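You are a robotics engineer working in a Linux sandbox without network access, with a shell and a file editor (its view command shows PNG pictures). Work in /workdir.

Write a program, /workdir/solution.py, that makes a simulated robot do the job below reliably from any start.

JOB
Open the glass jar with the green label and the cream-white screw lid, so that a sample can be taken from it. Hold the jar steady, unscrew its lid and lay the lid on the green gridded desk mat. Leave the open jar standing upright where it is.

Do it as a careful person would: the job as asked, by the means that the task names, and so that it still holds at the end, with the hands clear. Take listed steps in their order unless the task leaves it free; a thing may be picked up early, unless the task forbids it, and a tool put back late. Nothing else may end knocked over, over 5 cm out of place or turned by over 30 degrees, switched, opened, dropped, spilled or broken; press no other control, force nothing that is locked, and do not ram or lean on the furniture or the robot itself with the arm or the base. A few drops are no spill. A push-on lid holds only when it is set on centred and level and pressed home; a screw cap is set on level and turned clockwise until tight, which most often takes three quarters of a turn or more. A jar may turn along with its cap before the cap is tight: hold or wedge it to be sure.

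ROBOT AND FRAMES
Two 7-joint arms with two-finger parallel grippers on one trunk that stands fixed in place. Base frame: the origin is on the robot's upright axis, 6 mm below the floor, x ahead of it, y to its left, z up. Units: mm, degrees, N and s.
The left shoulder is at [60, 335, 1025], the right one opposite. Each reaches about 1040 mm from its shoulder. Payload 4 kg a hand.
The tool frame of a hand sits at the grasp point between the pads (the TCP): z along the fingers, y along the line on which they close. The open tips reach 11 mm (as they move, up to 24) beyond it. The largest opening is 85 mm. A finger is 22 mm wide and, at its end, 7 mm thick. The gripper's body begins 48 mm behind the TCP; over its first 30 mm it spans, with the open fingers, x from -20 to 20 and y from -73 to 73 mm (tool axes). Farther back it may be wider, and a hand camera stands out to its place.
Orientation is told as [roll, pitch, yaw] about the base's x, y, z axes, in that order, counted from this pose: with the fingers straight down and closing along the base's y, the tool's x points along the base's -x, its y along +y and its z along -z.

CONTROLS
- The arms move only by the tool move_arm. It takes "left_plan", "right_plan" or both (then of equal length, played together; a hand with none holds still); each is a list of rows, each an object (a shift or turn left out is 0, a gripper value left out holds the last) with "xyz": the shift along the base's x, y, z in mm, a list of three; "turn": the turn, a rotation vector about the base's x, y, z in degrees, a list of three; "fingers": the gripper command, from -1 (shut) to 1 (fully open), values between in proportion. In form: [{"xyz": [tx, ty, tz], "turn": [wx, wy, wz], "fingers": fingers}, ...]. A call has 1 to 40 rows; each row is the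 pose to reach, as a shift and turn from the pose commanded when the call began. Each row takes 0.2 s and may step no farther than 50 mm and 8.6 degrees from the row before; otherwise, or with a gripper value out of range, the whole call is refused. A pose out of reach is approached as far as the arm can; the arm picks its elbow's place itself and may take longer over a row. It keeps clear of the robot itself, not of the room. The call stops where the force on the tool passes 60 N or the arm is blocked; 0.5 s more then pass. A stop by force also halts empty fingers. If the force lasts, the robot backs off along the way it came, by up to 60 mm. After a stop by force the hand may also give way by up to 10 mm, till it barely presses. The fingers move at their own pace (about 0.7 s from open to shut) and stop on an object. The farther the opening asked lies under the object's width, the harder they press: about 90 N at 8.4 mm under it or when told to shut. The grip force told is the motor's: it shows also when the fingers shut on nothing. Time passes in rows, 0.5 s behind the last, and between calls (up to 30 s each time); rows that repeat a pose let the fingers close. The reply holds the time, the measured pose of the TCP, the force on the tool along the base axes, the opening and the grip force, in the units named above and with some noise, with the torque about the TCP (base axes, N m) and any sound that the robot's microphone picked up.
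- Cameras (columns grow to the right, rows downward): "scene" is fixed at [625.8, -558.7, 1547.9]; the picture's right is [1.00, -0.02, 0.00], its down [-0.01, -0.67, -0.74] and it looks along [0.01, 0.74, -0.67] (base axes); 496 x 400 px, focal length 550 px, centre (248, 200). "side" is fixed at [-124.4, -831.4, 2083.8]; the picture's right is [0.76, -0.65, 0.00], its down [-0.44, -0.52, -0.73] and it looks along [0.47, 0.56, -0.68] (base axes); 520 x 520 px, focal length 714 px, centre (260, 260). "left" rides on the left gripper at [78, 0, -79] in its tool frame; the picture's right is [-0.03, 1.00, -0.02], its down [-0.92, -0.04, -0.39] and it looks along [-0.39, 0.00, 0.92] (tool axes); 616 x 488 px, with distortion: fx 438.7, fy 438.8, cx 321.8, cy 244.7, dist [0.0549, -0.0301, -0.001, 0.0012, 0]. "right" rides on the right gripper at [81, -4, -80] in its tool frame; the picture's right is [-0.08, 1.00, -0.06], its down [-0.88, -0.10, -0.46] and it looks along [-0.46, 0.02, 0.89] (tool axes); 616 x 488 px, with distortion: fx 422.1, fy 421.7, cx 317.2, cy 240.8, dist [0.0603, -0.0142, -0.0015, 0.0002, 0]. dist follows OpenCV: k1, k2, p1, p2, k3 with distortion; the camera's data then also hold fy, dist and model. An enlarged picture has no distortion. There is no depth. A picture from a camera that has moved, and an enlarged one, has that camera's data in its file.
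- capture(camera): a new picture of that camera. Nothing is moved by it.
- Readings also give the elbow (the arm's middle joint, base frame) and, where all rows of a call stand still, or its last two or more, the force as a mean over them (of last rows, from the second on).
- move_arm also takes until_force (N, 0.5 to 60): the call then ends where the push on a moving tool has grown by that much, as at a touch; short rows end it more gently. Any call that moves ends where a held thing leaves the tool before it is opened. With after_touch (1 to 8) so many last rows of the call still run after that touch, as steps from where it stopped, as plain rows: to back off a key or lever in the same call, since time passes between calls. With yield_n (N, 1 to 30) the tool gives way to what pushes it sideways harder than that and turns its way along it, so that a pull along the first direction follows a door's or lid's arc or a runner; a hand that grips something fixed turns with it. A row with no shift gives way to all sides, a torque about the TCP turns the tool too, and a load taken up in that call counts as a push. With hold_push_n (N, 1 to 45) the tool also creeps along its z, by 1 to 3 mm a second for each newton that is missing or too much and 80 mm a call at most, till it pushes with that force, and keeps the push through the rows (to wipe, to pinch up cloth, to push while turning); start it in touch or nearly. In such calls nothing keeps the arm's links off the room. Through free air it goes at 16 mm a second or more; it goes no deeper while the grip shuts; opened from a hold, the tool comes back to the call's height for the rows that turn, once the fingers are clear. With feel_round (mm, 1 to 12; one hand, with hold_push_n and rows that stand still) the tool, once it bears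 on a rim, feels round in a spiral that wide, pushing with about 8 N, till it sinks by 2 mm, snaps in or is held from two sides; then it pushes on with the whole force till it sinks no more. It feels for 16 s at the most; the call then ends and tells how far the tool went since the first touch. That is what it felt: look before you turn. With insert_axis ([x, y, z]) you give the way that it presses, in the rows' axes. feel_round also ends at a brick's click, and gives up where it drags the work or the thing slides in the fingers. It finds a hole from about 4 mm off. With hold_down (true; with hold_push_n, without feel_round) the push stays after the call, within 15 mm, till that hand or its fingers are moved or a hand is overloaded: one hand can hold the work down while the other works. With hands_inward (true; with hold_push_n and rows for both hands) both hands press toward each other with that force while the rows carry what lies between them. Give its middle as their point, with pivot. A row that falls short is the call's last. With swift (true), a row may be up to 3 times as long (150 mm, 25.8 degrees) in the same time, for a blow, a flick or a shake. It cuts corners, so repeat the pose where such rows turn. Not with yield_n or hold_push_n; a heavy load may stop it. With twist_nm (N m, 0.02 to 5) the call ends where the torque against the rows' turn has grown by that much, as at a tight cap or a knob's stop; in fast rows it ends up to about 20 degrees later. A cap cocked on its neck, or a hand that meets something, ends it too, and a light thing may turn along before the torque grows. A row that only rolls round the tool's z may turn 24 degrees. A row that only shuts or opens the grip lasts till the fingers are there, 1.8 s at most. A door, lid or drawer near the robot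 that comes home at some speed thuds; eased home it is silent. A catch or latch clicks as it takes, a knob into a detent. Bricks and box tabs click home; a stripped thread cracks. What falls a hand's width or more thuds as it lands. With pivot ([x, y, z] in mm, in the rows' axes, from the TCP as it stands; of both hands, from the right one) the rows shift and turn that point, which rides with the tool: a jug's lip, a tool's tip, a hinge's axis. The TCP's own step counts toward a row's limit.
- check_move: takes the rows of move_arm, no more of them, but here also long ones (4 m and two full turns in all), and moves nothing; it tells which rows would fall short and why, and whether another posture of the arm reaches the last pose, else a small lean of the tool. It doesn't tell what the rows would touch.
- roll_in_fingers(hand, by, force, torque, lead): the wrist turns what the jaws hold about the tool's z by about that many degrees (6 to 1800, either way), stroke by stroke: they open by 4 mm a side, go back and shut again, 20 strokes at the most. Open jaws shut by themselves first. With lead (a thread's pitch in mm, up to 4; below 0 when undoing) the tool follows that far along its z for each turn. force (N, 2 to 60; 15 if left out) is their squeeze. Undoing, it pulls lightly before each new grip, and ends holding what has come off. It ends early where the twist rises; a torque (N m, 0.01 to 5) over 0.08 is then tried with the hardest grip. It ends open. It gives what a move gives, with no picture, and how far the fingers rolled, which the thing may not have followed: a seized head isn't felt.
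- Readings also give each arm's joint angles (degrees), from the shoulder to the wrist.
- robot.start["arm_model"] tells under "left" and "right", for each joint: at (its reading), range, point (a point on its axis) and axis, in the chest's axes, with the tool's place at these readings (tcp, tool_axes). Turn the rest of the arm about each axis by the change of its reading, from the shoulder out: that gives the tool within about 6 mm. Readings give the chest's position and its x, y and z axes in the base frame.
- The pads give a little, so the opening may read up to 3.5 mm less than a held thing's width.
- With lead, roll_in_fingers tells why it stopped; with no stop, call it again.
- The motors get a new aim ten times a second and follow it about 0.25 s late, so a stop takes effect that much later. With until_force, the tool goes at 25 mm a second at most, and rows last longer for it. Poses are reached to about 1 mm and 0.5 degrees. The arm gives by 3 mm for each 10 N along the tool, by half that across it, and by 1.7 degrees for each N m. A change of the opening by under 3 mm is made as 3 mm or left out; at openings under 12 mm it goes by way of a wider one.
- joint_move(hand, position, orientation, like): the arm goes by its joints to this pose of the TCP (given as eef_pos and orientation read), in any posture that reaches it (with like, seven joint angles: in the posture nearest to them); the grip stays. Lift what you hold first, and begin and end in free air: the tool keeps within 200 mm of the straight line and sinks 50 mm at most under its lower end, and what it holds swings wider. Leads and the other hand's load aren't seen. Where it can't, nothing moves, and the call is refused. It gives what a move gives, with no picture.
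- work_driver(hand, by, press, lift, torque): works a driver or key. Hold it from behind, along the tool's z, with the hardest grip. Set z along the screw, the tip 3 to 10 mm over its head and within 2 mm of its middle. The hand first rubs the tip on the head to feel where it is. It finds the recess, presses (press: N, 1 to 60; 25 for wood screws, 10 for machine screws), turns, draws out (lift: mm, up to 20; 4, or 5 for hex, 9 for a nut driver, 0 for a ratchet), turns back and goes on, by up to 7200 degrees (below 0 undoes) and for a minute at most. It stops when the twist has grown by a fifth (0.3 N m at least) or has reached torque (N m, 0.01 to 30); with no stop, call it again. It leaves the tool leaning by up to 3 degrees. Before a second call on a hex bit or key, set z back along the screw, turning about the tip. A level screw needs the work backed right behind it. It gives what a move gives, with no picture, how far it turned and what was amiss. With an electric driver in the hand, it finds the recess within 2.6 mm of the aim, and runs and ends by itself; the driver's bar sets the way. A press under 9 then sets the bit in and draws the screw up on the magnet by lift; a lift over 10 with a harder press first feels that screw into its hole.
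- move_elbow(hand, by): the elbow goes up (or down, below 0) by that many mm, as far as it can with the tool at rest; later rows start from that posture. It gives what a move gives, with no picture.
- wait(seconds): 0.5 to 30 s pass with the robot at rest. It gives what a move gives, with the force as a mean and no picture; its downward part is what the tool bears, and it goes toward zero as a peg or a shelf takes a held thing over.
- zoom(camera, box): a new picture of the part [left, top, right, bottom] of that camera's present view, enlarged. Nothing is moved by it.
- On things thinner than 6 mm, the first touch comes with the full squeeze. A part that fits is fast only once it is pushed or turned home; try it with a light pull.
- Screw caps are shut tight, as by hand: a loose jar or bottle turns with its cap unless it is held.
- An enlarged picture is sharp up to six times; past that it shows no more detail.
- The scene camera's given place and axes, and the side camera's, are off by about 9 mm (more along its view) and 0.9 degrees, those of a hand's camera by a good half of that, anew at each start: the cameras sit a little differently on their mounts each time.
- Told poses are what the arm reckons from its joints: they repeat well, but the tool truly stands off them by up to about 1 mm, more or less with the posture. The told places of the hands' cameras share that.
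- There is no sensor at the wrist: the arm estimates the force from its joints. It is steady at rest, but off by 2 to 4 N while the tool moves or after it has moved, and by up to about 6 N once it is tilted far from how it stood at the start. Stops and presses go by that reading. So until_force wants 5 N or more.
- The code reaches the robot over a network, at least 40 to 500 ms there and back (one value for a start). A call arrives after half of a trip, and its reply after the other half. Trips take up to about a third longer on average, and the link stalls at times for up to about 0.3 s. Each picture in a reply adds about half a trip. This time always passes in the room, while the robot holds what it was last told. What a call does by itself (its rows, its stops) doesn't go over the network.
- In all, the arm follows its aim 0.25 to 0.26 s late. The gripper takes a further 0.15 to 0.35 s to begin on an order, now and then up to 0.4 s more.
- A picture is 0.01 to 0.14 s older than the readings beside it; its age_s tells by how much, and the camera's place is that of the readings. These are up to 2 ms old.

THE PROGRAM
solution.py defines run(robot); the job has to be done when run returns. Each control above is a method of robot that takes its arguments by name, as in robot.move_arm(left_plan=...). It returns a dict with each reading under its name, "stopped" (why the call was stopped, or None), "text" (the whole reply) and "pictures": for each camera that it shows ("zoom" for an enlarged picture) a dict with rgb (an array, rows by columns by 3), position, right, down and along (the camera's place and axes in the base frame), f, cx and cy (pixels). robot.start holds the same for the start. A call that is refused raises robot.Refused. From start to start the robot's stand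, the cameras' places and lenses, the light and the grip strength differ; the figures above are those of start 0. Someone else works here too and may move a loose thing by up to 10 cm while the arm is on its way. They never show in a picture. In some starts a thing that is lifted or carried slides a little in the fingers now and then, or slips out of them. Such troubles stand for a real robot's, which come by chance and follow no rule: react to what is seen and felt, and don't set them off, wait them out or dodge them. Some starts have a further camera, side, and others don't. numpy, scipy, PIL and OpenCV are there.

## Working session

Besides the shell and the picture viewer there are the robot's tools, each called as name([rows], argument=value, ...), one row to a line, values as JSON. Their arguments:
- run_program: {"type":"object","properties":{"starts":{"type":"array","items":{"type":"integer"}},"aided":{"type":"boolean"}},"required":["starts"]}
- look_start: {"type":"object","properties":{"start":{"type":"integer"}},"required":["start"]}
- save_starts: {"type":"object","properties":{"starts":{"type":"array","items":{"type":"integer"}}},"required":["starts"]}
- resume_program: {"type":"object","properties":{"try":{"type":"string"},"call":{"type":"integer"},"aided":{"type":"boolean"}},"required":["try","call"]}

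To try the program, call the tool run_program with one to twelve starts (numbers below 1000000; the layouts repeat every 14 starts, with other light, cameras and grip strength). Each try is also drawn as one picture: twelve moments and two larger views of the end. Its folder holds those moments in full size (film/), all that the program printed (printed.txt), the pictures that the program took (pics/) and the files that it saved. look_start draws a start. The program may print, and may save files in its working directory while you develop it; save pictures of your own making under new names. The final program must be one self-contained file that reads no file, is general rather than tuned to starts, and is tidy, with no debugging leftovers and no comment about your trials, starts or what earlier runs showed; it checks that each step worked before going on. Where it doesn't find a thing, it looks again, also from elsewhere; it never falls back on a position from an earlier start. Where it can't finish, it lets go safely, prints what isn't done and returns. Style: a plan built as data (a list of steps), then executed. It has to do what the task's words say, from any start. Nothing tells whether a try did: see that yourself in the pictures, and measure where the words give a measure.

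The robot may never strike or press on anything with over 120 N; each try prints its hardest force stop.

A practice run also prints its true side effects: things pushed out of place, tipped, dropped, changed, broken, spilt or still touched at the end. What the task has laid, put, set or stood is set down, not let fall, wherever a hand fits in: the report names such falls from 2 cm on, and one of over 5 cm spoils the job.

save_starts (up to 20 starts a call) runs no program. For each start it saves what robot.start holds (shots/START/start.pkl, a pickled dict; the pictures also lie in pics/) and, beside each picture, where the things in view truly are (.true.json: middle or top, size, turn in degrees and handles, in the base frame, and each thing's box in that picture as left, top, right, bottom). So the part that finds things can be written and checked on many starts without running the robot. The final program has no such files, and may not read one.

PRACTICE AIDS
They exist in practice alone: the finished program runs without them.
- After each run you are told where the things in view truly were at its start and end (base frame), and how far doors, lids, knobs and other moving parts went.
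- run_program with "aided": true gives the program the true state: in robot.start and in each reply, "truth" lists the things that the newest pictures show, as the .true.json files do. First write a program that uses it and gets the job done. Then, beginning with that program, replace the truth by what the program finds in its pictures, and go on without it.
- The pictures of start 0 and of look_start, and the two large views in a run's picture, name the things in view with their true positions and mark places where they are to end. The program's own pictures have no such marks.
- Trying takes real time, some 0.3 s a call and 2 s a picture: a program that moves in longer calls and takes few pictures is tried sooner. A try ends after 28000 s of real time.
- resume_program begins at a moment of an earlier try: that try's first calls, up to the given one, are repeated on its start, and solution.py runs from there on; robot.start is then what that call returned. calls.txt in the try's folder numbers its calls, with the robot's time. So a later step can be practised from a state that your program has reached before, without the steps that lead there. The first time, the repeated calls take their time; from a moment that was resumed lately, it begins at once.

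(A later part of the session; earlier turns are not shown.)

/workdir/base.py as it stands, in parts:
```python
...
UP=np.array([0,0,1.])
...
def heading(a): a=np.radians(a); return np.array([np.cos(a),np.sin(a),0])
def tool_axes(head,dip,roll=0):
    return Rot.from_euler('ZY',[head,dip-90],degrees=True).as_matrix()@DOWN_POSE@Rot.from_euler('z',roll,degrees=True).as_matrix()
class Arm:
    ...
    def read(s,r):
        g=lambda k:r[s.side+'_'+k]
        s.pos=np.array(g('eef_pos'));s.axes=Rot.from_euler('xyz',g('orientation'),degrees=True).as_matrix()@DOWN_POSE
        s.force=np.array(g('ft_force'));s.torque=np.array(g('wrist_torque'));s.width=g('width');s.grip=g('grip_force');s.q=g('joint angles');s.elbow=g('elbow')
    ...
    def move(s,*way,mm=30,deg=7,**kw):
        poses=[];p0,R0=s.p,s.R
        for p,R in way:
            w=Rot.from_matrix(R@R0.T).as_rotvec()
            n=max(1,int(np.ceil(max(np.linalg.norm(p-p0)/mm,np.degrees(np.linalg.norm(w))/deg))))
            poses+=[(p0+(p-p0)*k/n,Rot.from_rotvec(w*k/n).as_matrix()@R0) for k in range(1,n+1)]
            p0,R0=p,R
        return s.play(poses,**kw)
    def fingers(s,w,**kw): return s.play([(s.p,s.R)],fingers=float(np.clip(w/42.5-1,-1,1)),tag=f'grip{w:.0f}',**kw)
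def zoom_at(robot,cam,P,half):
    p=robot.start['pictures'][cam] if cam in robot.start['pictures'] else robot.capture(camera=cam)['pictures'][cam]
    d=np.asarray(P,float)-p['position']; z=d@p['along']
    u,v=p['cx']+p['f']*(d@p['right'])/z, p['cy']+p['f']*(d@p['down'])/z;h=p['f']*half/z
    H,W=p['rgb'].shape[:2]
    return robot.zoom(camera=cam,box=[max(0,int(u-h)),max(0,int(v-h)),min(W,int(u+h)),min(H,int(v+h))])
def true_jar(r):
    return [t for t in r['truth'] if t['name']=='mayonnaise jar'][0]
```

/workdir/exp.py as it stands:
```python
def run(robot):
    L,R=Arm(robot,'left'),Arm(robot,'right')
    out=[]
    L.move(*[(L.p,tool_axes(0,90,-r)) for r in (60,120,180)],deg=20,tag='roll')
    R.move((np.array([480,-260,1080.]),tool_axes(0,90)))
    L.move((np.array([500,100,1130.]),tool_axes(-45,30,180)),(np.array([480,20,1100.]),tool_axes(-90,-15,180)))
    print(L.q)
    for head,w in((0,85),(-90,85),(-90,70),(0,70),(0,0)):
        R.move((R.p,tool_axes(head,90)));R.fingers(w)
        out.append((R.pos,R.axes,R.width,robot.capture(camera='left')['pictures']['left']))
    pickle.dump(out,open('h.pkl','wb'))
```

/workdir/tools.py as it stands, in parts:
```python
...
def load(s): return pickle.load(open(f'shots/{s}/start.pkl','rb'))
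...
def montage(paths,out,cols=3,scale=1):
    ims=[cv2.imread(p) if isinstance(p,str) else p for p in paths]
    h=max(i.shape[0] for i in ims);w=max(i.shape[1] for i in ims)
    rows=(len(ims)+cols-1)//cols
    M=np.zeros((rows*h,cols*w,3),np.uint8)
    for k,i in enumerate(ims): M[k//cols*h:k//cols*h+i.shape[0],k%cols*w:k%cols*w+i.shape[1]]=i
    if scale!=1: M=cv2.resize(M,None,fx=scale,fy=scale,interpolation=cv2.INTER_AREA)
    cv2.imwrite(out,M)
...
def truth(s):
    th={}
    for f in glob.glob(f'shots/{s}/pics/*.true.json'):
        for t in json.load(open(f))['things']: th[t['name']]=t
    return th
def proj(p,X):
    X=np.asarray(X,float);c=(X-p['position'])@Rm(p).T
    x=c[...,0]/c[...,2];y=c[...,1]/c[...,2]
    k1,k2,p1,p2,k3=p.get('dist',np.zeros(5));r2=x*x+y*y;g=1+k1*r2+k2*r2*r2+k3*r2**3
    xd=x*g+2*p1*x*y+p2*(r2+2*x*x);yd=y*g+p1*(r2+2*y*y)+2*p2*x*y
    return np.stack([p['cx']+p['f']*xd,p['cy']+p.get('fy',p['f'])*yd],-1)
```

```bash
cd /workdir; python3 - <<'E'
from tools import *
d=pickle.load(open('runs/005_start5/h.pkl','rb'))
ims=[]
for (pos,R,w,p),ax in zip(d,[0,1,1,0]):
    A,Z=np.meshgrid(np.arange(-110,110,1/3),np.arange(-240,30,1/3))
    X=pos+A[...,None]*R[:,ax]+Z[...,None]*R[:,2]
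    m=proj(p,X).astype(np.float32);im=cv2.remap(p['rgb'][...,::-1],m[...,0],m[...,1],cv2.INTER_CUBIC)
    im=(255*(im/255)**.55).astype(np.uint8)
    for a in range(-100,101,20): cv2.line(im,((a+110)*3,0),((a+110)*3,810),(0,200,0),1);cv2.putText(im,str(a),((a+110)*3,800),0,.45,(0,0,255),1)
    for z in range(-240,30,20): cv2.line(im,(0,(z+240)*3),(660,(z+240)*3),(0,200,0),1);cv2.putText(im,str(z),(0,(z+240)*3),0,.45,(0,0,255),1)
    ims.append(im)
montage(ims[:3],'pics/m.png',3)
E
```

```text
(no output)
```

View /workdir/pics/m.png

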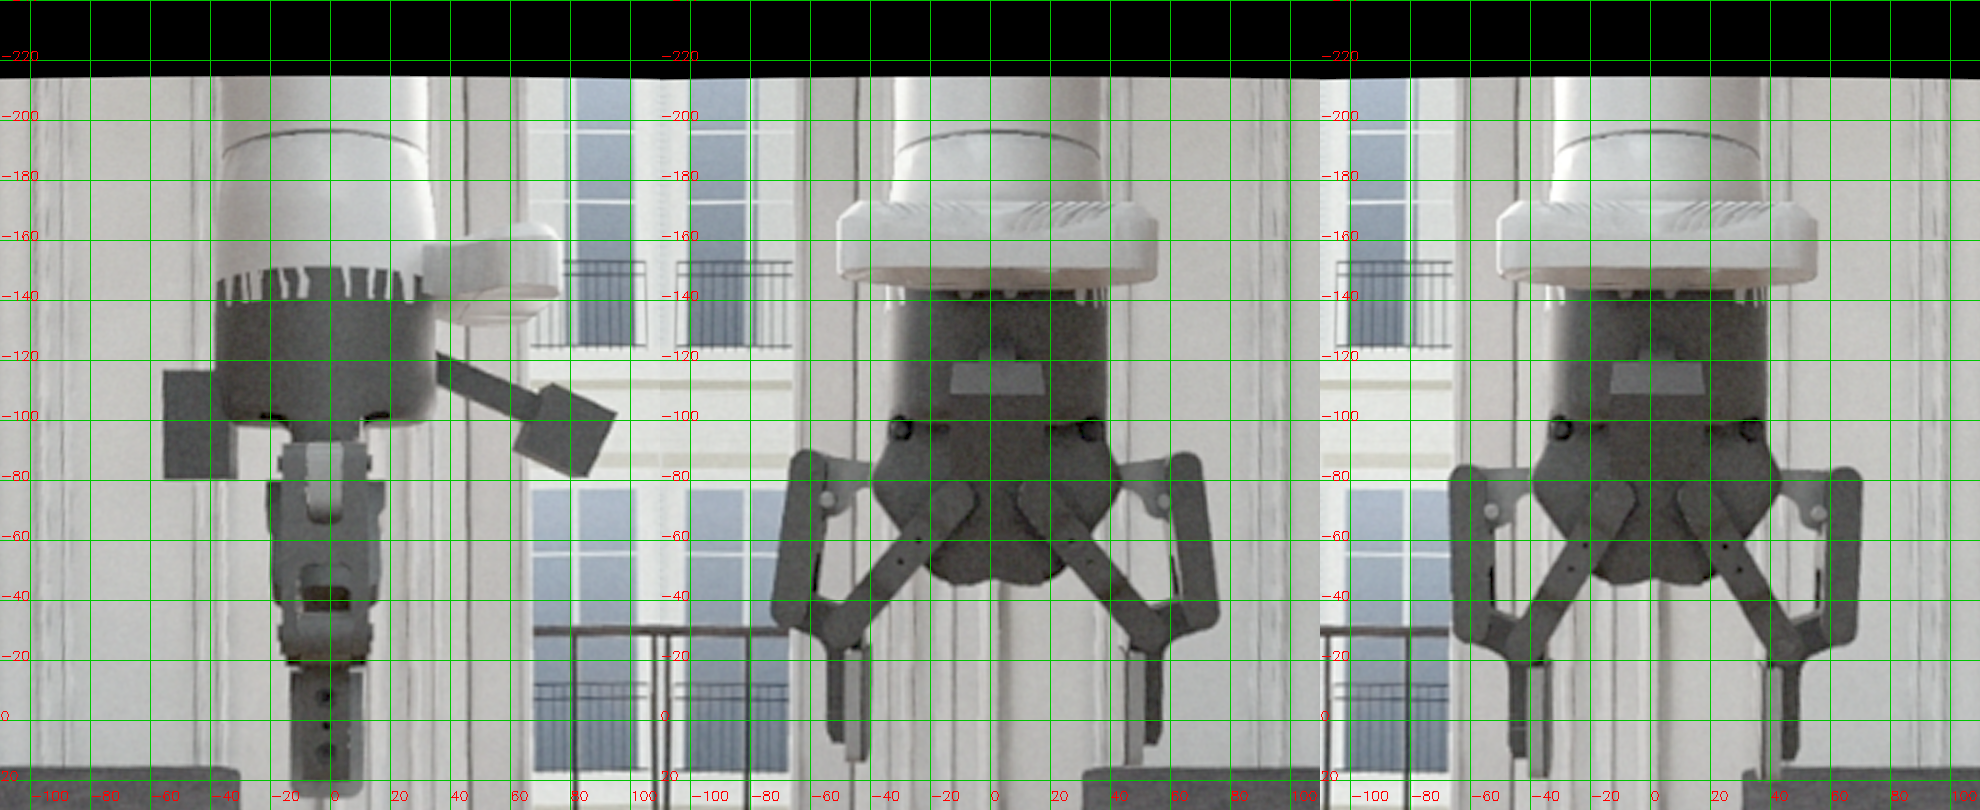

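```bash
cd /workdir; cat > kin.py <<'E'
from tools import *
from base import tool_axes,heading,UP
from scipy.spatial.transform import Rotation as Rot
from scipy.optimize import least_squares
from scipy.spatial import cKDTree
AM=load(0)['arm_model'];CH=np.array([0,0,1024.7])
def fk(side,q):
    m=AM[side];R=np.eye(3);t=np.zeros(3);pts=[]
    for a,p,qi,q0 in zip(m['axis'],m['point'],q,m['at']):
        p=np.array(p);pts.append(R@p+t+CH)
        Ri=Rot.from_rotvec(np.array(a)*np.radians(qi-q0)).as_matrix()
        t=R@(p-Ri@p)+t;R=R@Ri
    return R@np.array(m['tcp'])+t+CH,R@np.array(m['tool_axes']).T,pts
def ik(side,p,R,q0,q3=None):
    def f(q):
        pp,RR,_=fk(side,q)
        r=np.r_[pp-p,5*Rot.from_matrix(RR@R.T).as_rotvec(degrees=True),.01*(q-q0)]
        return r if q3 is None else np.r_[r,q[2]-q3]
    s=least_squares(f,np.array(q0,float));return s.x,np.abs(s.fun[:6]).max()
def box(x,y,z,st=4):
    g=np.meshgrid(*[np.linspace(a,b,int(abs(b-a)/st)+2) for a,b in(x,y,z)]);return np.stack(g,-1).reshape(-1,3)
def hand(w):
    h=w/2;dz=(85-w)*.37
    f=np.vstack([box((-11,11),(h,h+7),(-26+dz,11+dz)),box((-9,9),(h,h+13),(-26+dz,5+dz)),box((-14,14),(h,h+32),(-42+dz,-28+dz)),box((-18,18),(0,h+30),(-90,-45))])
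    b=box((-38,38),(-38,38),(-310,-98),6);b=b[np.hypot(b[:,0],b[:,1])<39]
    return np.vstack([f,f*[1,-1,1],b,box((-55,-30),(-20,20),(-118,-82)),box((62,96),(-14,14),(-113,-82)),box((30,78),(-46,46),(-165,-138))])
if __name__=='__main__':
    for dipR in (18,25):
      for dz in (45,60):
        A=hand(85)@tool_axes(0,dipR).T;T=cKDTree(A)
        print('dipR',dipR,'dz',dz,[(sep,[int(T.query(hand(85)@tool_axes(-sep,d,180).T+UP*dz)[0].min()) for d in(35,45,55)]) for sep in (20,30,40,50,60,70,90)])
    for c in([903,-14,830],[700,-15,810],[881,109,900]):
        c=np.array(c,float);a=np.degrees(np.arctan2(c[1]+335,c[0]-60))
        for da in(20,35):
            for q3 in(0,-30,-60,-90):
                q,e=ik('right',c,tool_axes(a+da,20),[-15,60,q3,70,110,35,170],q3)
                print(c,da,q.round(),round(e,1),fk('right',q)[2][3].round())
E
python3 kin.py
```

```text
dipR 18 dz 45 [(20, [0, 0, 0]), (30, [0, 0, 1]), (40, [0, 0, 0]), (50, [0, 0, 0]), (60, [0, 0, 0]), (70, [0, 0, 0]), (90, [0, 0, 0])]
dipR 18 dz 60 [(20, [0, 0, 7]), (30, [0, 1, 9]), (40, [0, 0, 4]), (50, [0, 0, 1]), (60, [0, 0, 0]), (70, [0, 0, 0]), (90, [1, 0, 0])]
dipR 25 dz 45 [(20, [0, 0, 0]), (30, [0, 0, 0]), (40, [0, 0, 0]), (50, [0, 0, 0]), (60, [0, 0, 0]), (70, [0, 0, 0]), (90, [0, 0, 0])]
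dipR 25 dz 60 [(20, [0, 0, 1]), (30, [0, 0, 0]), (40, [0, 0, 0]), (50, [0, 0, 0]), (60, [0, 0, 0]), (70, [0, 0, 0]), (90, [0, 0, 0])]
[903. -14. 830.] 20 [ 11.  73.  -0.  59.  58. -33. 138.] 0.0 [ 456. -256. 1147.]
[903. -14. 830.] 20 [ -1.  77. -30.  58.  66. -19. 156.] 0.0 [ 469. -341. 1122.]
[903. -14. 830.] 20 [  -9.   87.  -60.   58.  388.   -4. -138.] 0.2 [ 473. -407. 1052.]
[903. -14. 830.] 20 [-12. 100. -90.  58. 116.  15. 161.] 0.0 [ 464. -429.  959.]
[903. -14. 830.] 35 [  6.  80.  -0.  41.  88. -46. 114.] 0.0 [ 473. -290. 1098.]
[903. -14. 830.] 35 [ -2.  83. -30.  40. 119. -34. 110.] 0.0 [ 477. -352. 1078.]
[903. -14. 830.] 35 [ -8.  90. -60.  40. 164. -27.  92.] 0.0 [ 476. -396. 1031.]
[903. -14. 830.] 35 [-10.  99. -90.  39.  36.  28. 246.] 0.0 [ 469. -411.  966.]
[700. -15. 810.] 20 [ 13.  62.  -0. 103.  38. -58. 171.] 0.0 [ 424. -251. 1220.]
[700. -15. 810.] 20 [ -7.  68. -30. 102.  34. -43. 197.] 0.0 [ 446. -380. 1184.]
[700. -15. 810.] 20 [-22.  85. -60. 102. 193.  30.  64.] 0.0 [ 445. -495. 1070.]
[700. -15. 810.] 20 [-28. 110. -90. 101. 156.  35. 130.] 0.0 [ 407. -525.  889.]
[700. -15. 810.] 35 [  7.  65.  -0.  92.  65. -58. 157.] 0.0 [ 439. -292. 1204.]
[700. -15. 810.] 35 [-11.  70. -30.  91.  74. -36. 169.] 0.0 [ 446. -414. 1171.]
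[700. -15. 810.] 35 [ -25.   85.  -60.   91. -101.   10.  365.] 0.1 [ 435. -516. 1067.]
[700. -15. 810.] 35 [-30. 107. -90.  90. 103.  20. 184.] 0.0 [ 404. -543.  909.]
[881. 109. 900.] 20 [ 19.  70.  -0.  51.  74. -28. 118.] 0.0 [ 435. -204. 1167.]
[881. 109. 900.] 20 [  9.  74. -30.  50.  97. -15. 121.] 0.0 [ 459. -272. 1146.]
[881. 109. 900.] 20 [  2.  82. -60.  49.  22.   5. 222.] 0.0 [ 476. -325. 1089.]
[881. 109. 900.] 20 [ -0.  93. -90.  49.  93.  18. 179.] 0.0 [ 481. -345. 1010.]
[881. 109. 900.] 35 [ 14.  80.  -0.  28. 101. -46.  95.] 0.0 [ 462. -232. 1101.]
[881. 109. 900.] 35 [  9.  82. -30.  27. 134. -39.  90.] 0.0 [ 472. -272. 1087.]
[881. 109. 900.] 35 [  5.  87. -60.  27. 172. -35.  79.] 0.0 [ 479. -301. 1055.]
[881. 109. 900.] 35 [  4.  93. -90.  27.  33.  37. 245.] 0.0 [ 480. -311. 1012.]
```

```bash
cd /workdir; python3 - <<'E'
import re
s=open('kin.py').read()
s=s[:s.index('def hand(w)')]+'''def bar(a,b,r,xh):
    a=np.array(a,float);b=np.array(b,float);n=np.array([a[1]-b[1],b[0]-a[0]]);n/=np.linalg.norm(n)
    P=[a+(b-a)*t+n*s for t in np.linspace(0,1,int(np.linalg.norm(b-a)/3)+2) for s in(-r,0,r)]+[e+r*np.array([np.cos(t),np.sin(t)]) for e in(a,b) for t in np.arange(0,6.28,.5)]
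    return np.array([[x,*p] for p in P for x in np.linspace(-xh,xh,7)])
def hand(w):
    h=w/2;dz=(85-w)*.37
    f=np.vstack([box((-11,11),(h,h+7),(-26+dz,11+dz)),box((-9,9),(h,h+13),(-26+dz,5+dz)),bar((h+8,-30+dz),(h+26,-37+dz),6,14),bar((h+26,-37+dz),(62,-85+dz),6,14),bar((h+8,-30+dz),(13,-72),7,19.5)])
    b=box((-38,38),(-38,38),(-310,-98),5);b=b[np.hypot(b[:,0],b[:,1])<39]
    c=box((-13,13),(-13,13),(-24,0))@Rot.from_euler('y',-25,degrees=True).as_matrix().T+[76,0,-84]
    return np.vstack([f,f*[1,-1,1],b,box((-15,15),(-25,25),(-98,-47)),box((-15,15),(-42,42),(-98,-70)),box((-54,-30),(-20,20),(-118,-82)),c,box((30,78),(-46,46),(-165,-138))])
'''
open('kin.py','w').write(s)
E
python3 - <<'E'
from kin import *
Hd=hand(85)
for H in(111,122):
 for dipR,off in((20,10),(25,12),(30,15),(35,20)):
  A=Hd@tool_axes(0,dipR).T; h=max(-5-A[:,2].min(),22); A=A+[-off,0,h];T=cKDTree(A)
  print('H',H,'dipR',dipR,'h',round(h),'body-jar r',np.hypot(A[:,0],A[:,1])[(A[:,2]<H-20)&(Hd[:,2]<-40)].min().round())
  for d in(25,35,45,55): print('   ',d,[int(T.query(Hd@tool_axes(-sep,d,180).T+UP*(H+3),distance_upper_bound=60)[0].min()) for sep in range(0,121,10)])
E
```

```text
H 111 dipR 20 h 53 body-jar r 49.0
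    25 [0, 0, 0, 0, 0, 0, 0, 0, 0, 5, 13, 13, 12]
    35 [0, 0, 0, 1, 0, 0, 0, 0, 0, 4, 13, 12, 12]
    45 [0, 0, 0, 5, 2, 0, 0, 1, 0, 4, 12, 12, 12]
    55 [9, 9, 9, 11, 5, 1, 1, 0, 0, 4, 11, 12, 12]
H 111 dipR 25 h 41 body-jar r 48.0
    25 [0, 0, 0, 0, 0, 0, 0, 0, 0, 5, 8, 9, 12]
    35 [0, 0, 0, 1, 0, 0, 0, 0, 0, 6, 8, 10, 12]
    45 [0, 1, 0, 4, 1, 0, 0, 0, 0, 6, 8, 10, 12]
    55 [11, 10, 10, 11, 3, 0, 1, 1, 1, 7, 8, 10, 13]
H 111 dipR 30 h 32 body-jar r 48.0
    25 [0, 0, 0, 0, 0, 0, 0, 0, 0, 3, 2, 4, 6]
    35 [0, 0, 0, 1, 0, 0, 0, 0, 0, 3, 3, 4, 6]
    45 [1, 1, 1, 5, 0, 0, 0, 1, 0, 3, 3, 4, 6]
    55 [12, 12, 12, 11, 4, 1, 1, 1, 1, 3, 3, 4, 7]
H 111 dipR 35 h 22 body-jar r 50.0
    25 [0, 0, 0, 0, 0, 0, 0, 0, 0, 0, 1, 2, 6]
    35 [0, 0, 0, 2, 0, 0, 0, 0, 0, 0, 1, 2, 5]
    45 [7, 5, 6, 8, 2, 0, 0, 0, 0, 1, 1, 1, 4]
    55 [17, 16, 16, 12, 7, 5, 3, 1, 1, 0, 0, 1, 3]
H 122 dipR 20 h 53 body-jar r 49.0
    25 [0, 0, 0, 1, 0, 0, 0, 0, 0, 9, 12, 13, 16]
    35 [0, 0, 0, 4, 2, 0, 0, 0, 1, 9, 12, 13, 16]
    45 [3, 2, 3, 10, 4, 2, 1, 2, 3, 11, 12, 13, 16]
    55 [20, 19, 19, 17, 9, 6, 5, 6, 8, 12, 12, 13, 16]
H 122 dipR 25 h 41 body-jar r 48.0
    25 [0, 0, 0, 1, 0, 0, 0, 0, 0, 8, 7, 9, 12]
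    35 [1, 1, 1, 6, 1, 0, 0, 1, 1, 8, 7, 9, 11]
    45 [4, 4, 4, 12, 5, 4, 3, 4, 5, 8, 7, 8, 10]
    55 [21, 21, 21, 17, 10, 9, 8, 7, 6, 8, 7, 7, 10]
H 122 dipR 30 h 32 body-jar r 48.0
    25 [0, 0, 0, 1, 0, 0, 0, 0, 0, 3, 4, 5, 10]
    35 [1, 1, 1, 8, 3, 1, 1, 1, 2, 3, 4, 5, 9]
    45 [9, 8, 8, 13, 8, 6, 6, 4, 3, 3, 4, 6, 9]
    55 [23, 23, 23, 17, 13, 11, 6, 4, 3, 3, 4, 6, 8]
H 122 dipR 35 h 22 body-jar r 50.0
    25 [0, 0, 0, 4, 1, 0, 0, 0, 1, 1, 2, 4, 9]
    35 [3, 2, 5, 9, 6, 3, 1, 1, 2, 1, 2, 4, 10]
    45 [15, 13, 14, 16, 11, 8, 7, 3, 2, 2, 2, 5, 10]
    55 [27, 27, 27, 21, 16, 14, 7, 3, 2, 2, 3, 6, 9]
```

```bash
cd /workdir; python3 - <<'E'
from kin import *
Hd=hand(85)
for H in(111,122):
 for roll,dipR,off in((180,0,5),(180,5,5),(180,10,5),(180,5,25),(180,10,25),(180,15,25),(0,15,5),(0,15,25),(0,20,25),(0,30,28)):
  A=Hd@tool_axes(0,dipR,roll).T; h=max(-5-A[:,2].min(),22); A=A+[-off,0,h];T=cKDTree(A)
  print('H',H,'roll',roll,'dipR',dipR,'off',off,'h',round(h))
  for d,dz in((10,-3),(25,0),(45,3)): print('   ',d,[int(min(60,T.query(Hd@tool_axes(-sep,d,180).T+UP*(H+dz)-3*heading(-sep),distance_upper_bound=60)[0].min())) for sep in range(0,131,10)])
E
```

```text
H 111 roll 180 dipR 0 off 5 h 49
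    10 [0, 0, 0, 0, 0, 0, 0, 3, 11, 24, 24, 24, 24, 25]
    25 [0, 0, 0, 0, 0, 0, 0, 1, 6, 17, 30, 30, 28, 28]
    45 [0, 0, 0, 15, 7, 1, 1, 1, 6, 14, 23, 31, 30, 30]
H 111 roll 180 dipR 5 off 5 h 42
    10 [0, 0, 0, 0, 0, 0, 0, 0, 7, 20, 27, 28, 29, 30]
    25 [0, 0, 0, 0, 0, 0, 0, 0, 1, 13, 25, 28, 31, 32]
    45 [0, 0, 0, 9, 3, 0, 0, 0, 0, 10, 19, 27, 31, 34]
H 111 roll 180 dipR 10 off 5 h 34
    10 [0, 0, 0, 0, 0, 0, 0, 0, 5, 16, 20, 21, 25, 30]
    25 [0, 0, 0, 0, 0, 0, 0, 0, 1, 10, 17, 20, 25, 29]
    45 [1, 0, 1, 1, 0, 0, 0, 0, 0, 7, 14, 19, 24, 30]
H 111 roll 180 dipR 5 off 25 h 42
    10 [0, 0, 0, 0, 0, 1, 6, 13, 20, 29, 29, 30, 33, 36]
    25 [0, 0, 0, 0, 0, 0, 5, 12, 17, 26, 38, 39, 37, 37]
    45 [1, 0, 2, 17, 14, 9, 9, 11, 17, 24, 33, 40, 39, 38]
H 111 roll 180 dipR 10 off 25 h 34
    10 [0, 0, 0, 0, 0, 0, 0, 5, 13, 25, 34, 35, 37, 39]
    25 [0, 0, 0, 0, 0, 0, 1, 4, 9, 20, 32, 37, 41, 41]
    45 [0, 0, 1, 16, 10, 2, 1, 3, 10, 18, 27, 36, 40, 43]
H 111 roll 180 dipR 15 off 25 h 26
    10 [0, 0, 0, 0, 0, 0, 0, 1, 7, 20, 27, 29, 33, 38]
    25 [0, 0, 0, 0, 0, 0, 0, 1, 3, 15, 26, 27, 32, 37]
    45 [0, 0, 1, 12, 7, 1, 1, 0, 4, 14, 23, 27, 31, 37]
H 111 roll 0 dipR 15 off 5 h 64
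    10 [0, 0, 0, 0, 0, 0, 0, 0, 0, 1, 1, 1, 2, 2]
    25 [0, 0, 0, 0, 0, 0, 0, 0, 1, 5, 5, 4, 3, 3]
    45 [0, 0, 0, 3, 0, 0, 0, 0, 0, 3, 7, 5, 4, 6]
H 111 roll 0 dipR 15 off 25 h 64
    10 [0, 0, 0, 0, 0, 0, 0, 1, 0, 1, 3, 4, 11, 11]
    25 [0, 0, 0, 0, 0, 0, 0, 5, 10, 11, 13, 14, 13, 13]
    45 [0, 0, 0, 9, 7, 4, 3, 5, 11, 17, 18, 16, 15, 16]
H 111 roll 0 dipR 20 off 25 h 53
    10 [0, 0, 0, 0, 0, 0, 0, 1, 6, 8, 10, 12, 16, 17]
    25 [0, 0, 0, 0, 0, 0, 0, 1, 4, 14, 20, 18, 18, 19]
    45 [0, 0, 0, 10, 7, 0, 0, 0, 5, 13, 21, 20, 20, 21]
H 111 roll 0 dipR 30 off 28 h 32
    10 [0, 0, 0, 0, 0, 0, 0, 0, 0, 12, 17, 19, 22, 28]
    25 [0, 0, 0, 0, 0, 0, 0, 0, 0, 12, 16, 18, 21, 26]
    45 [1, 0, 1, 11, 6, 3, 2, 2, 4, 14, 16, 17, 20, 26]
H 122 roll 180 dipR 0 off 5 h 49
    10 [0, 0, 0, 0, 0, 0, 0, 1, 9, 22, 29, 31, 35, 36]
    25 [0, 0, 0, 0, 0, 0, 0, 1, 8, 20, 29, 30, 35, 39]
    45 [0, 1, 2, 18, 15, 6, 2, 2, 10, 20, 28, 30, 34, 40]
H 122 roll 180 dipR 5 off 5 h 42
    10 [0, 0, 0, 0, 0, 0, 0, 0, 6, 19, 22, 24, 29, 34]
    25 [0, 0, 0, 0, 0, 0, 0, 0, 5, 17, 21, 22, 27, 32]
    45 [0, 1, 1, 12, 8, 3, 0, 0, 7, 17, 20, 22, 26, 32]
H 122 roll 180 dipR 10 off 5 h 34
    10 [0, 0, 0, 0, 0, 0, 0, 0, 5, 12, 13, 15, 20, 26]
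    25 [0, 0, 0, 0, 0, 0, 0, 0, 3, 11, 12, 14, 19, 24]
    45 [6, 6, 7, 8, 2, 0, 1, 0, 4, 11, 12, 14, 18, 24]
H 122 roll 180 dipR 5 off 25 h 42
    10 [0, 0, 0, 0, 0, 1, 5, 11, 18, 30, 40, 41, 43, 46]
    25 [0, 0, 0, 2, 0, 1, 4, 11, 18, 29, 40, 42, 46, 47]
    45 [5, 5, 6, 20, 22, 14, 12, 13, 19, 29, 38, 41, 45, 49]
H 122 roll 180 dipR 10 off 25 h 34
    10 [0, 0, 0, 0, 0, 0, 0, 3, 12, 24, 32, 34, 39, 44]
    25 [0, 0, 0, 0, 0, 0, 1, 3, 11, 23, 32, 33, 38, 43]
    45 [2, 1, 2, 19, 18, 10, 7, 7, 14, 24, 31, 33, 37, 43]
H 122 roll 180 dipR 15 off 25 h 26
    10 [0, 0, 0, 0, 0, 0, 0, 0, 7, 20, 23, 25, 30, 35]
    25 [0, 0, 0, 0, 0, 0, 0, 1, 7, 19, 22, 24, 29, 34]
    45 [0, 1, 1, 17, 12, 6, 3, 4, 10, 21, 22, 23, 28, 33]
H 122 roll 0 dipR 15 off 5 h 64
    10 [0, 0, 0, 0, 0, 0, 0, 0, 0, 6, 8, 10, 11, 12]
    25 [0, 0, 0, 0, 0, 0, 0, 0, 0, 9, 14, 12, 12, 13]
    45 [1, 0, 1, 6, 2, 1, 1, 1, 2, 10, 14, 14, 15, 16]
H 122 roll 0 dipR 15 off 25 h 64
    10 [0, 0, 0, 0, 0, 0, 0, 5, 10, 11, 13, 15, 18, 20]
    25 [0, 0, 0, 0, 0, 0, 0, 5, 10, 20, 23, 22, 22, 22]
    45 [5, 5, 5, 13, 15, 9, 7, 8, 11, 21, 25, 24, 23, 24]
H 122 roll 0 dipR 20 off 25 h 53
    10 [0, 0, 0, 0, 0, 0, 0, 1, 5, 17, 20, 23, 25, 26]
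    25 [0, 0, 0, 2, 0, 0, 0, 0, 5, 17, 27, 27, 27, 27]
    45 [7, 6, 7, 14, 15, 8, 7, 7, 9, 19, 27, 28, 29, 30]
H 122 roll 0 dipR 30 off 28 h 32
    10 [0, 0, 0, 0, 0, 0, 0, 0, 1, 14, 17, 19, 23, 29]
    25 [0, 0, 0, 4, 1, 0, 0, 1, 4, 16, 17, 19, 23, 27]
    45 [8, 7, 8, 15, 13, 11, 11, 12, 13, 16, 17, 19, 22, 26]
```

```bash
cd /workdir; python3 - <<'E'
from tools import *
ims=[]
for s in [0,1,2,3,4,6,7,8,10,11,12,13]:
    j=truth(s)['mayonnaise jar'];a=np.radians(j['yaw']);u=np.array([np.cos(a),np.sin(a),0]);n=np.array([-u[1],u[0],0])
    z0=j['foot_top_z'][0]
    o=np.r_[j['centre'][:2],z0*1.11]
    U,N=np.meshgrid(np.arange(-400,250),np.arange(-250,-520,-1))
    X=o+U[...,None]*u+N[...,None]*n
    for cam in('right','left','side'):
        p=load(s)['pictures'][cam];m=proj(p,X).astype(np.float32)
        im=cv2.remap(p['rgb'][...,::-1],m[...,0],m[...,1],cv2.INTER_CUBIC)
        cv2.putText(im,f"{s} {cam} {j['yaw']}",(5,25),0,.8,(0,255,255),2)
        cv2.circle(im,(400,-250),335,(255,0,0));cv2.circle(im,(400,-250),400,(255,0,0));cv2.line(im,(400,0),(400,270),(255,0,0))
        ims.append(im)
montage(ims,'pics/ortho.png',cols=3,scale=.55)
E
```

```text
(no output)
```

View /workdir/pics/ortho.png

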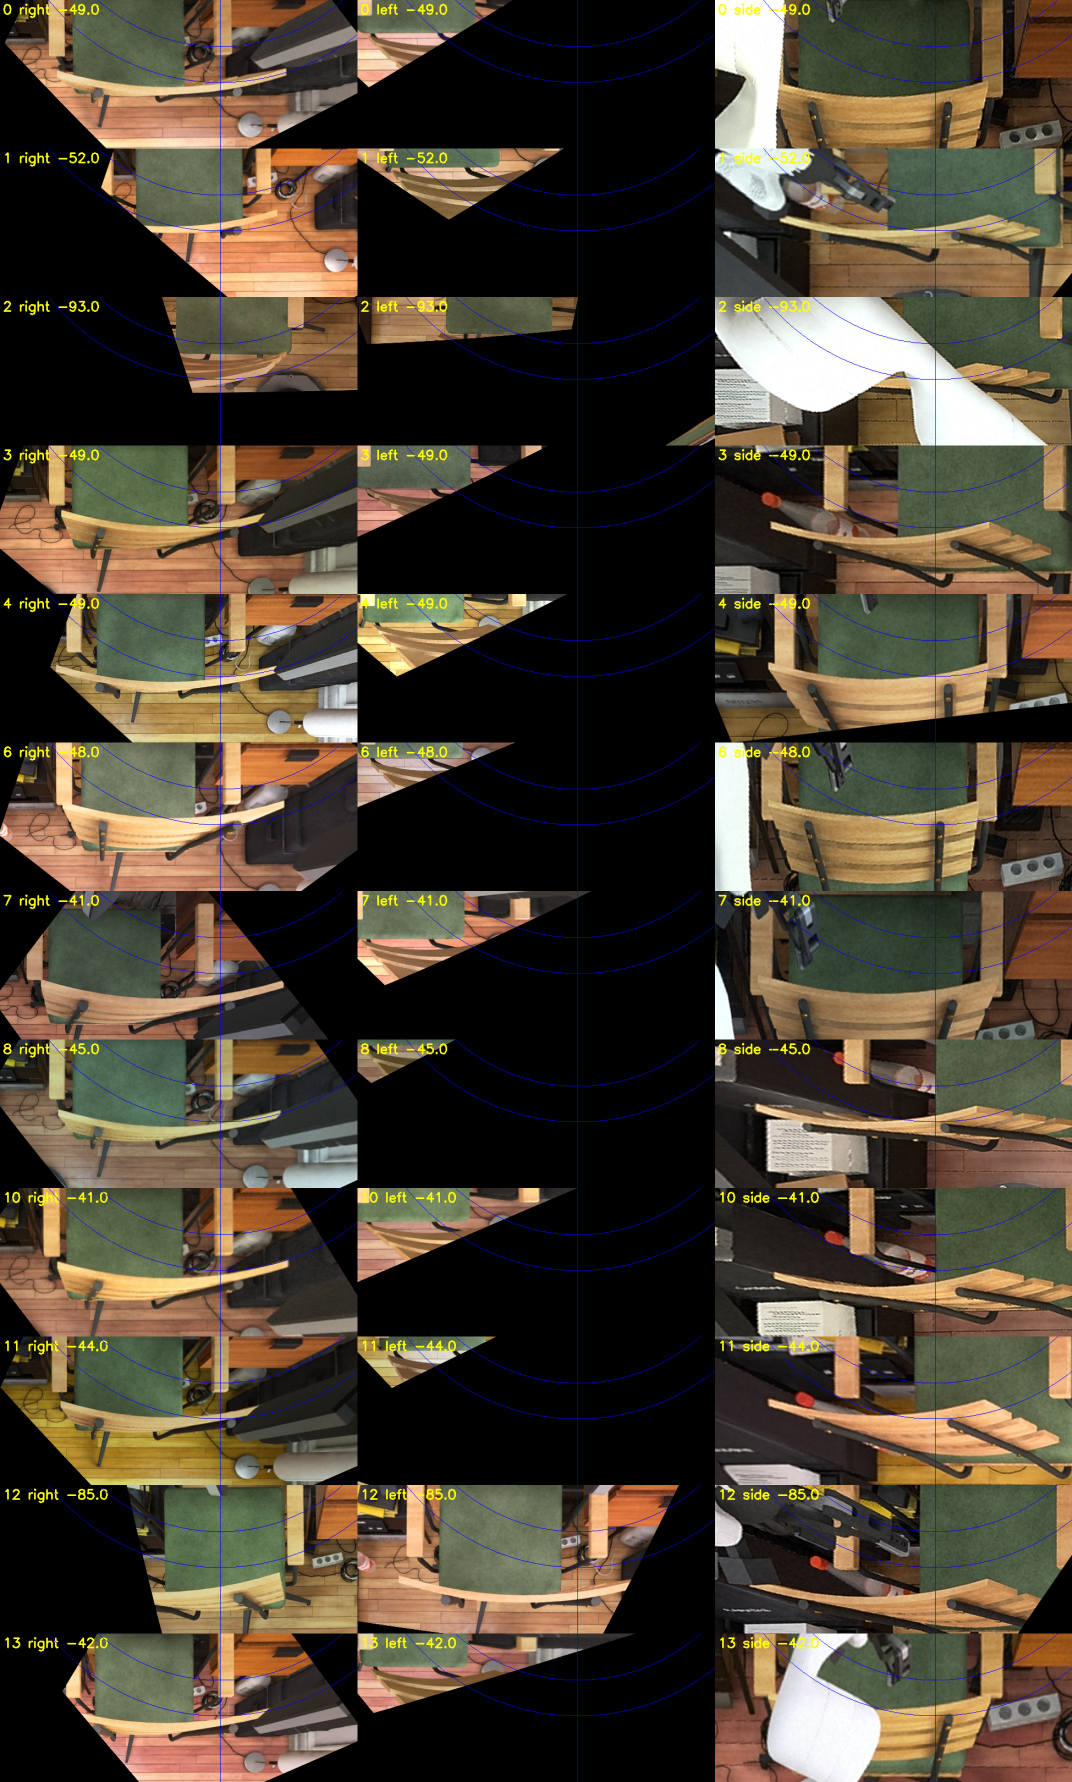

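```bash
cd /workdir; sed -i 's/^UP=/np.set_printoptions(suppress=True)\nUP=/' base.py; cat > exp.py <<'E'
def run(robot):
    L,R=Arm(robot,'left'),Arm(robot,'right')
    j=true_jar(robot.start);z0,z1=j['foot_top_z'];c=np.r_[j['centre'][:2],z0];D=j['size'][0]
    aL=np.degrees(np.arctan2(c[1]-335,c[0]-60));aR=np.degrees(np.arctan2(c[1]+335,c[0]-60))+38
    L.move(*[(L.p,tool_axes(0,90,-r)) for r in (60,120,180)],deg=20,tag='roll')
    R.move(*[(R.p,tool_axes(0,90,r)) for r in (60,120,180)],deg=20,tag='roll')
    dip=35
    RL=tool_axes(aL,45,180);RR=tool_axes(aR,8,180)
    top=c+UP*(z1-z0+3)
    L.move((top-RL[:,2]*170,RL),tag='view')
    robot.capture(camera='left')
    hold=c+UP*52
    R.move((hold-heading(aR)*130+UP*130,RR),tag='view');print(R.q,R.elbow)
    r=robot.capture(camera='right')
    j=true_jar(r);print(j);z0,z1=j['foot_top_z'];c=np.r_[j['centre'][:2],z0];hold=c+UP*52;top=c+UP*(z1-z0+3)
    off=5 if D<82 else 12.4+np.sqrt(max(0,D*D-83**2))/2
    r=robot.move_elbow(hand='right',by=150);R.read(r);print(R.q,R.elbow,r['text'][-200:])
    R.move((hold-heading(aR)*45+UP*70,RR),tag='near');print(R.q,R.elbow)
    R.move((hold-heading(aR)*40,RR),(hold-heading(aR)*off,RR),mm=10,tag='near',until_force=10);print(R.q,R.elbow)
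    robot.capture(camera='right');robot.capture(camera='left')
    R.fingers(0)
    robot.capture(camera='right');robot.capture(camera='left');robot.capture(camera='side')
    a0,a1=aL-27,aR-78;print(a0,a1)
    g=top+UP*2
    pose=lambda a,dz=0:(g+UP*dz,tool_axes(a,dip,180))
    L.move(pose(a0,35),tag='over')
    L.move(pose(a0),mm=10,tag='near',until_force=10);print(L.q,L.elbow)
    robot.capture(camera='left');robot.capture(camera='right');robot.capture(camera='side')
    for k in range(20):
        L.fingers(0)
        r=L.move(pose(a1),deg=4,tag=f'turn{k}')
        if r['stopped']:break
        if k==0: robot.capture(camera='right');zoom_at(robot,'side',top,150);zoom_at(robot,'scene',top,150)
        f=L.force[2]
        L.move(pose(a1,4),tag='pull')
        if k%3==0 or L.force[2]-f>-3:
            r=robot.capture(camera='left');print([(t['name'],t['centre'],t['yaw'],t['tilt']) for t in r['truth'] if t['name'] in('lid','mayonnaise jar')])
        if L.force[2]-f>-3:
            L.move(pose(a1,30),tag='lift',until_force=8,mm=3);robot.capture(camera='right');break
        L.move(pose(a1),tag='back')
        L.fingers(85)
        L.move(pose(a0),tag='return')
E
cat base.py exp.py > solution.py
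```

```text
(no output)
```

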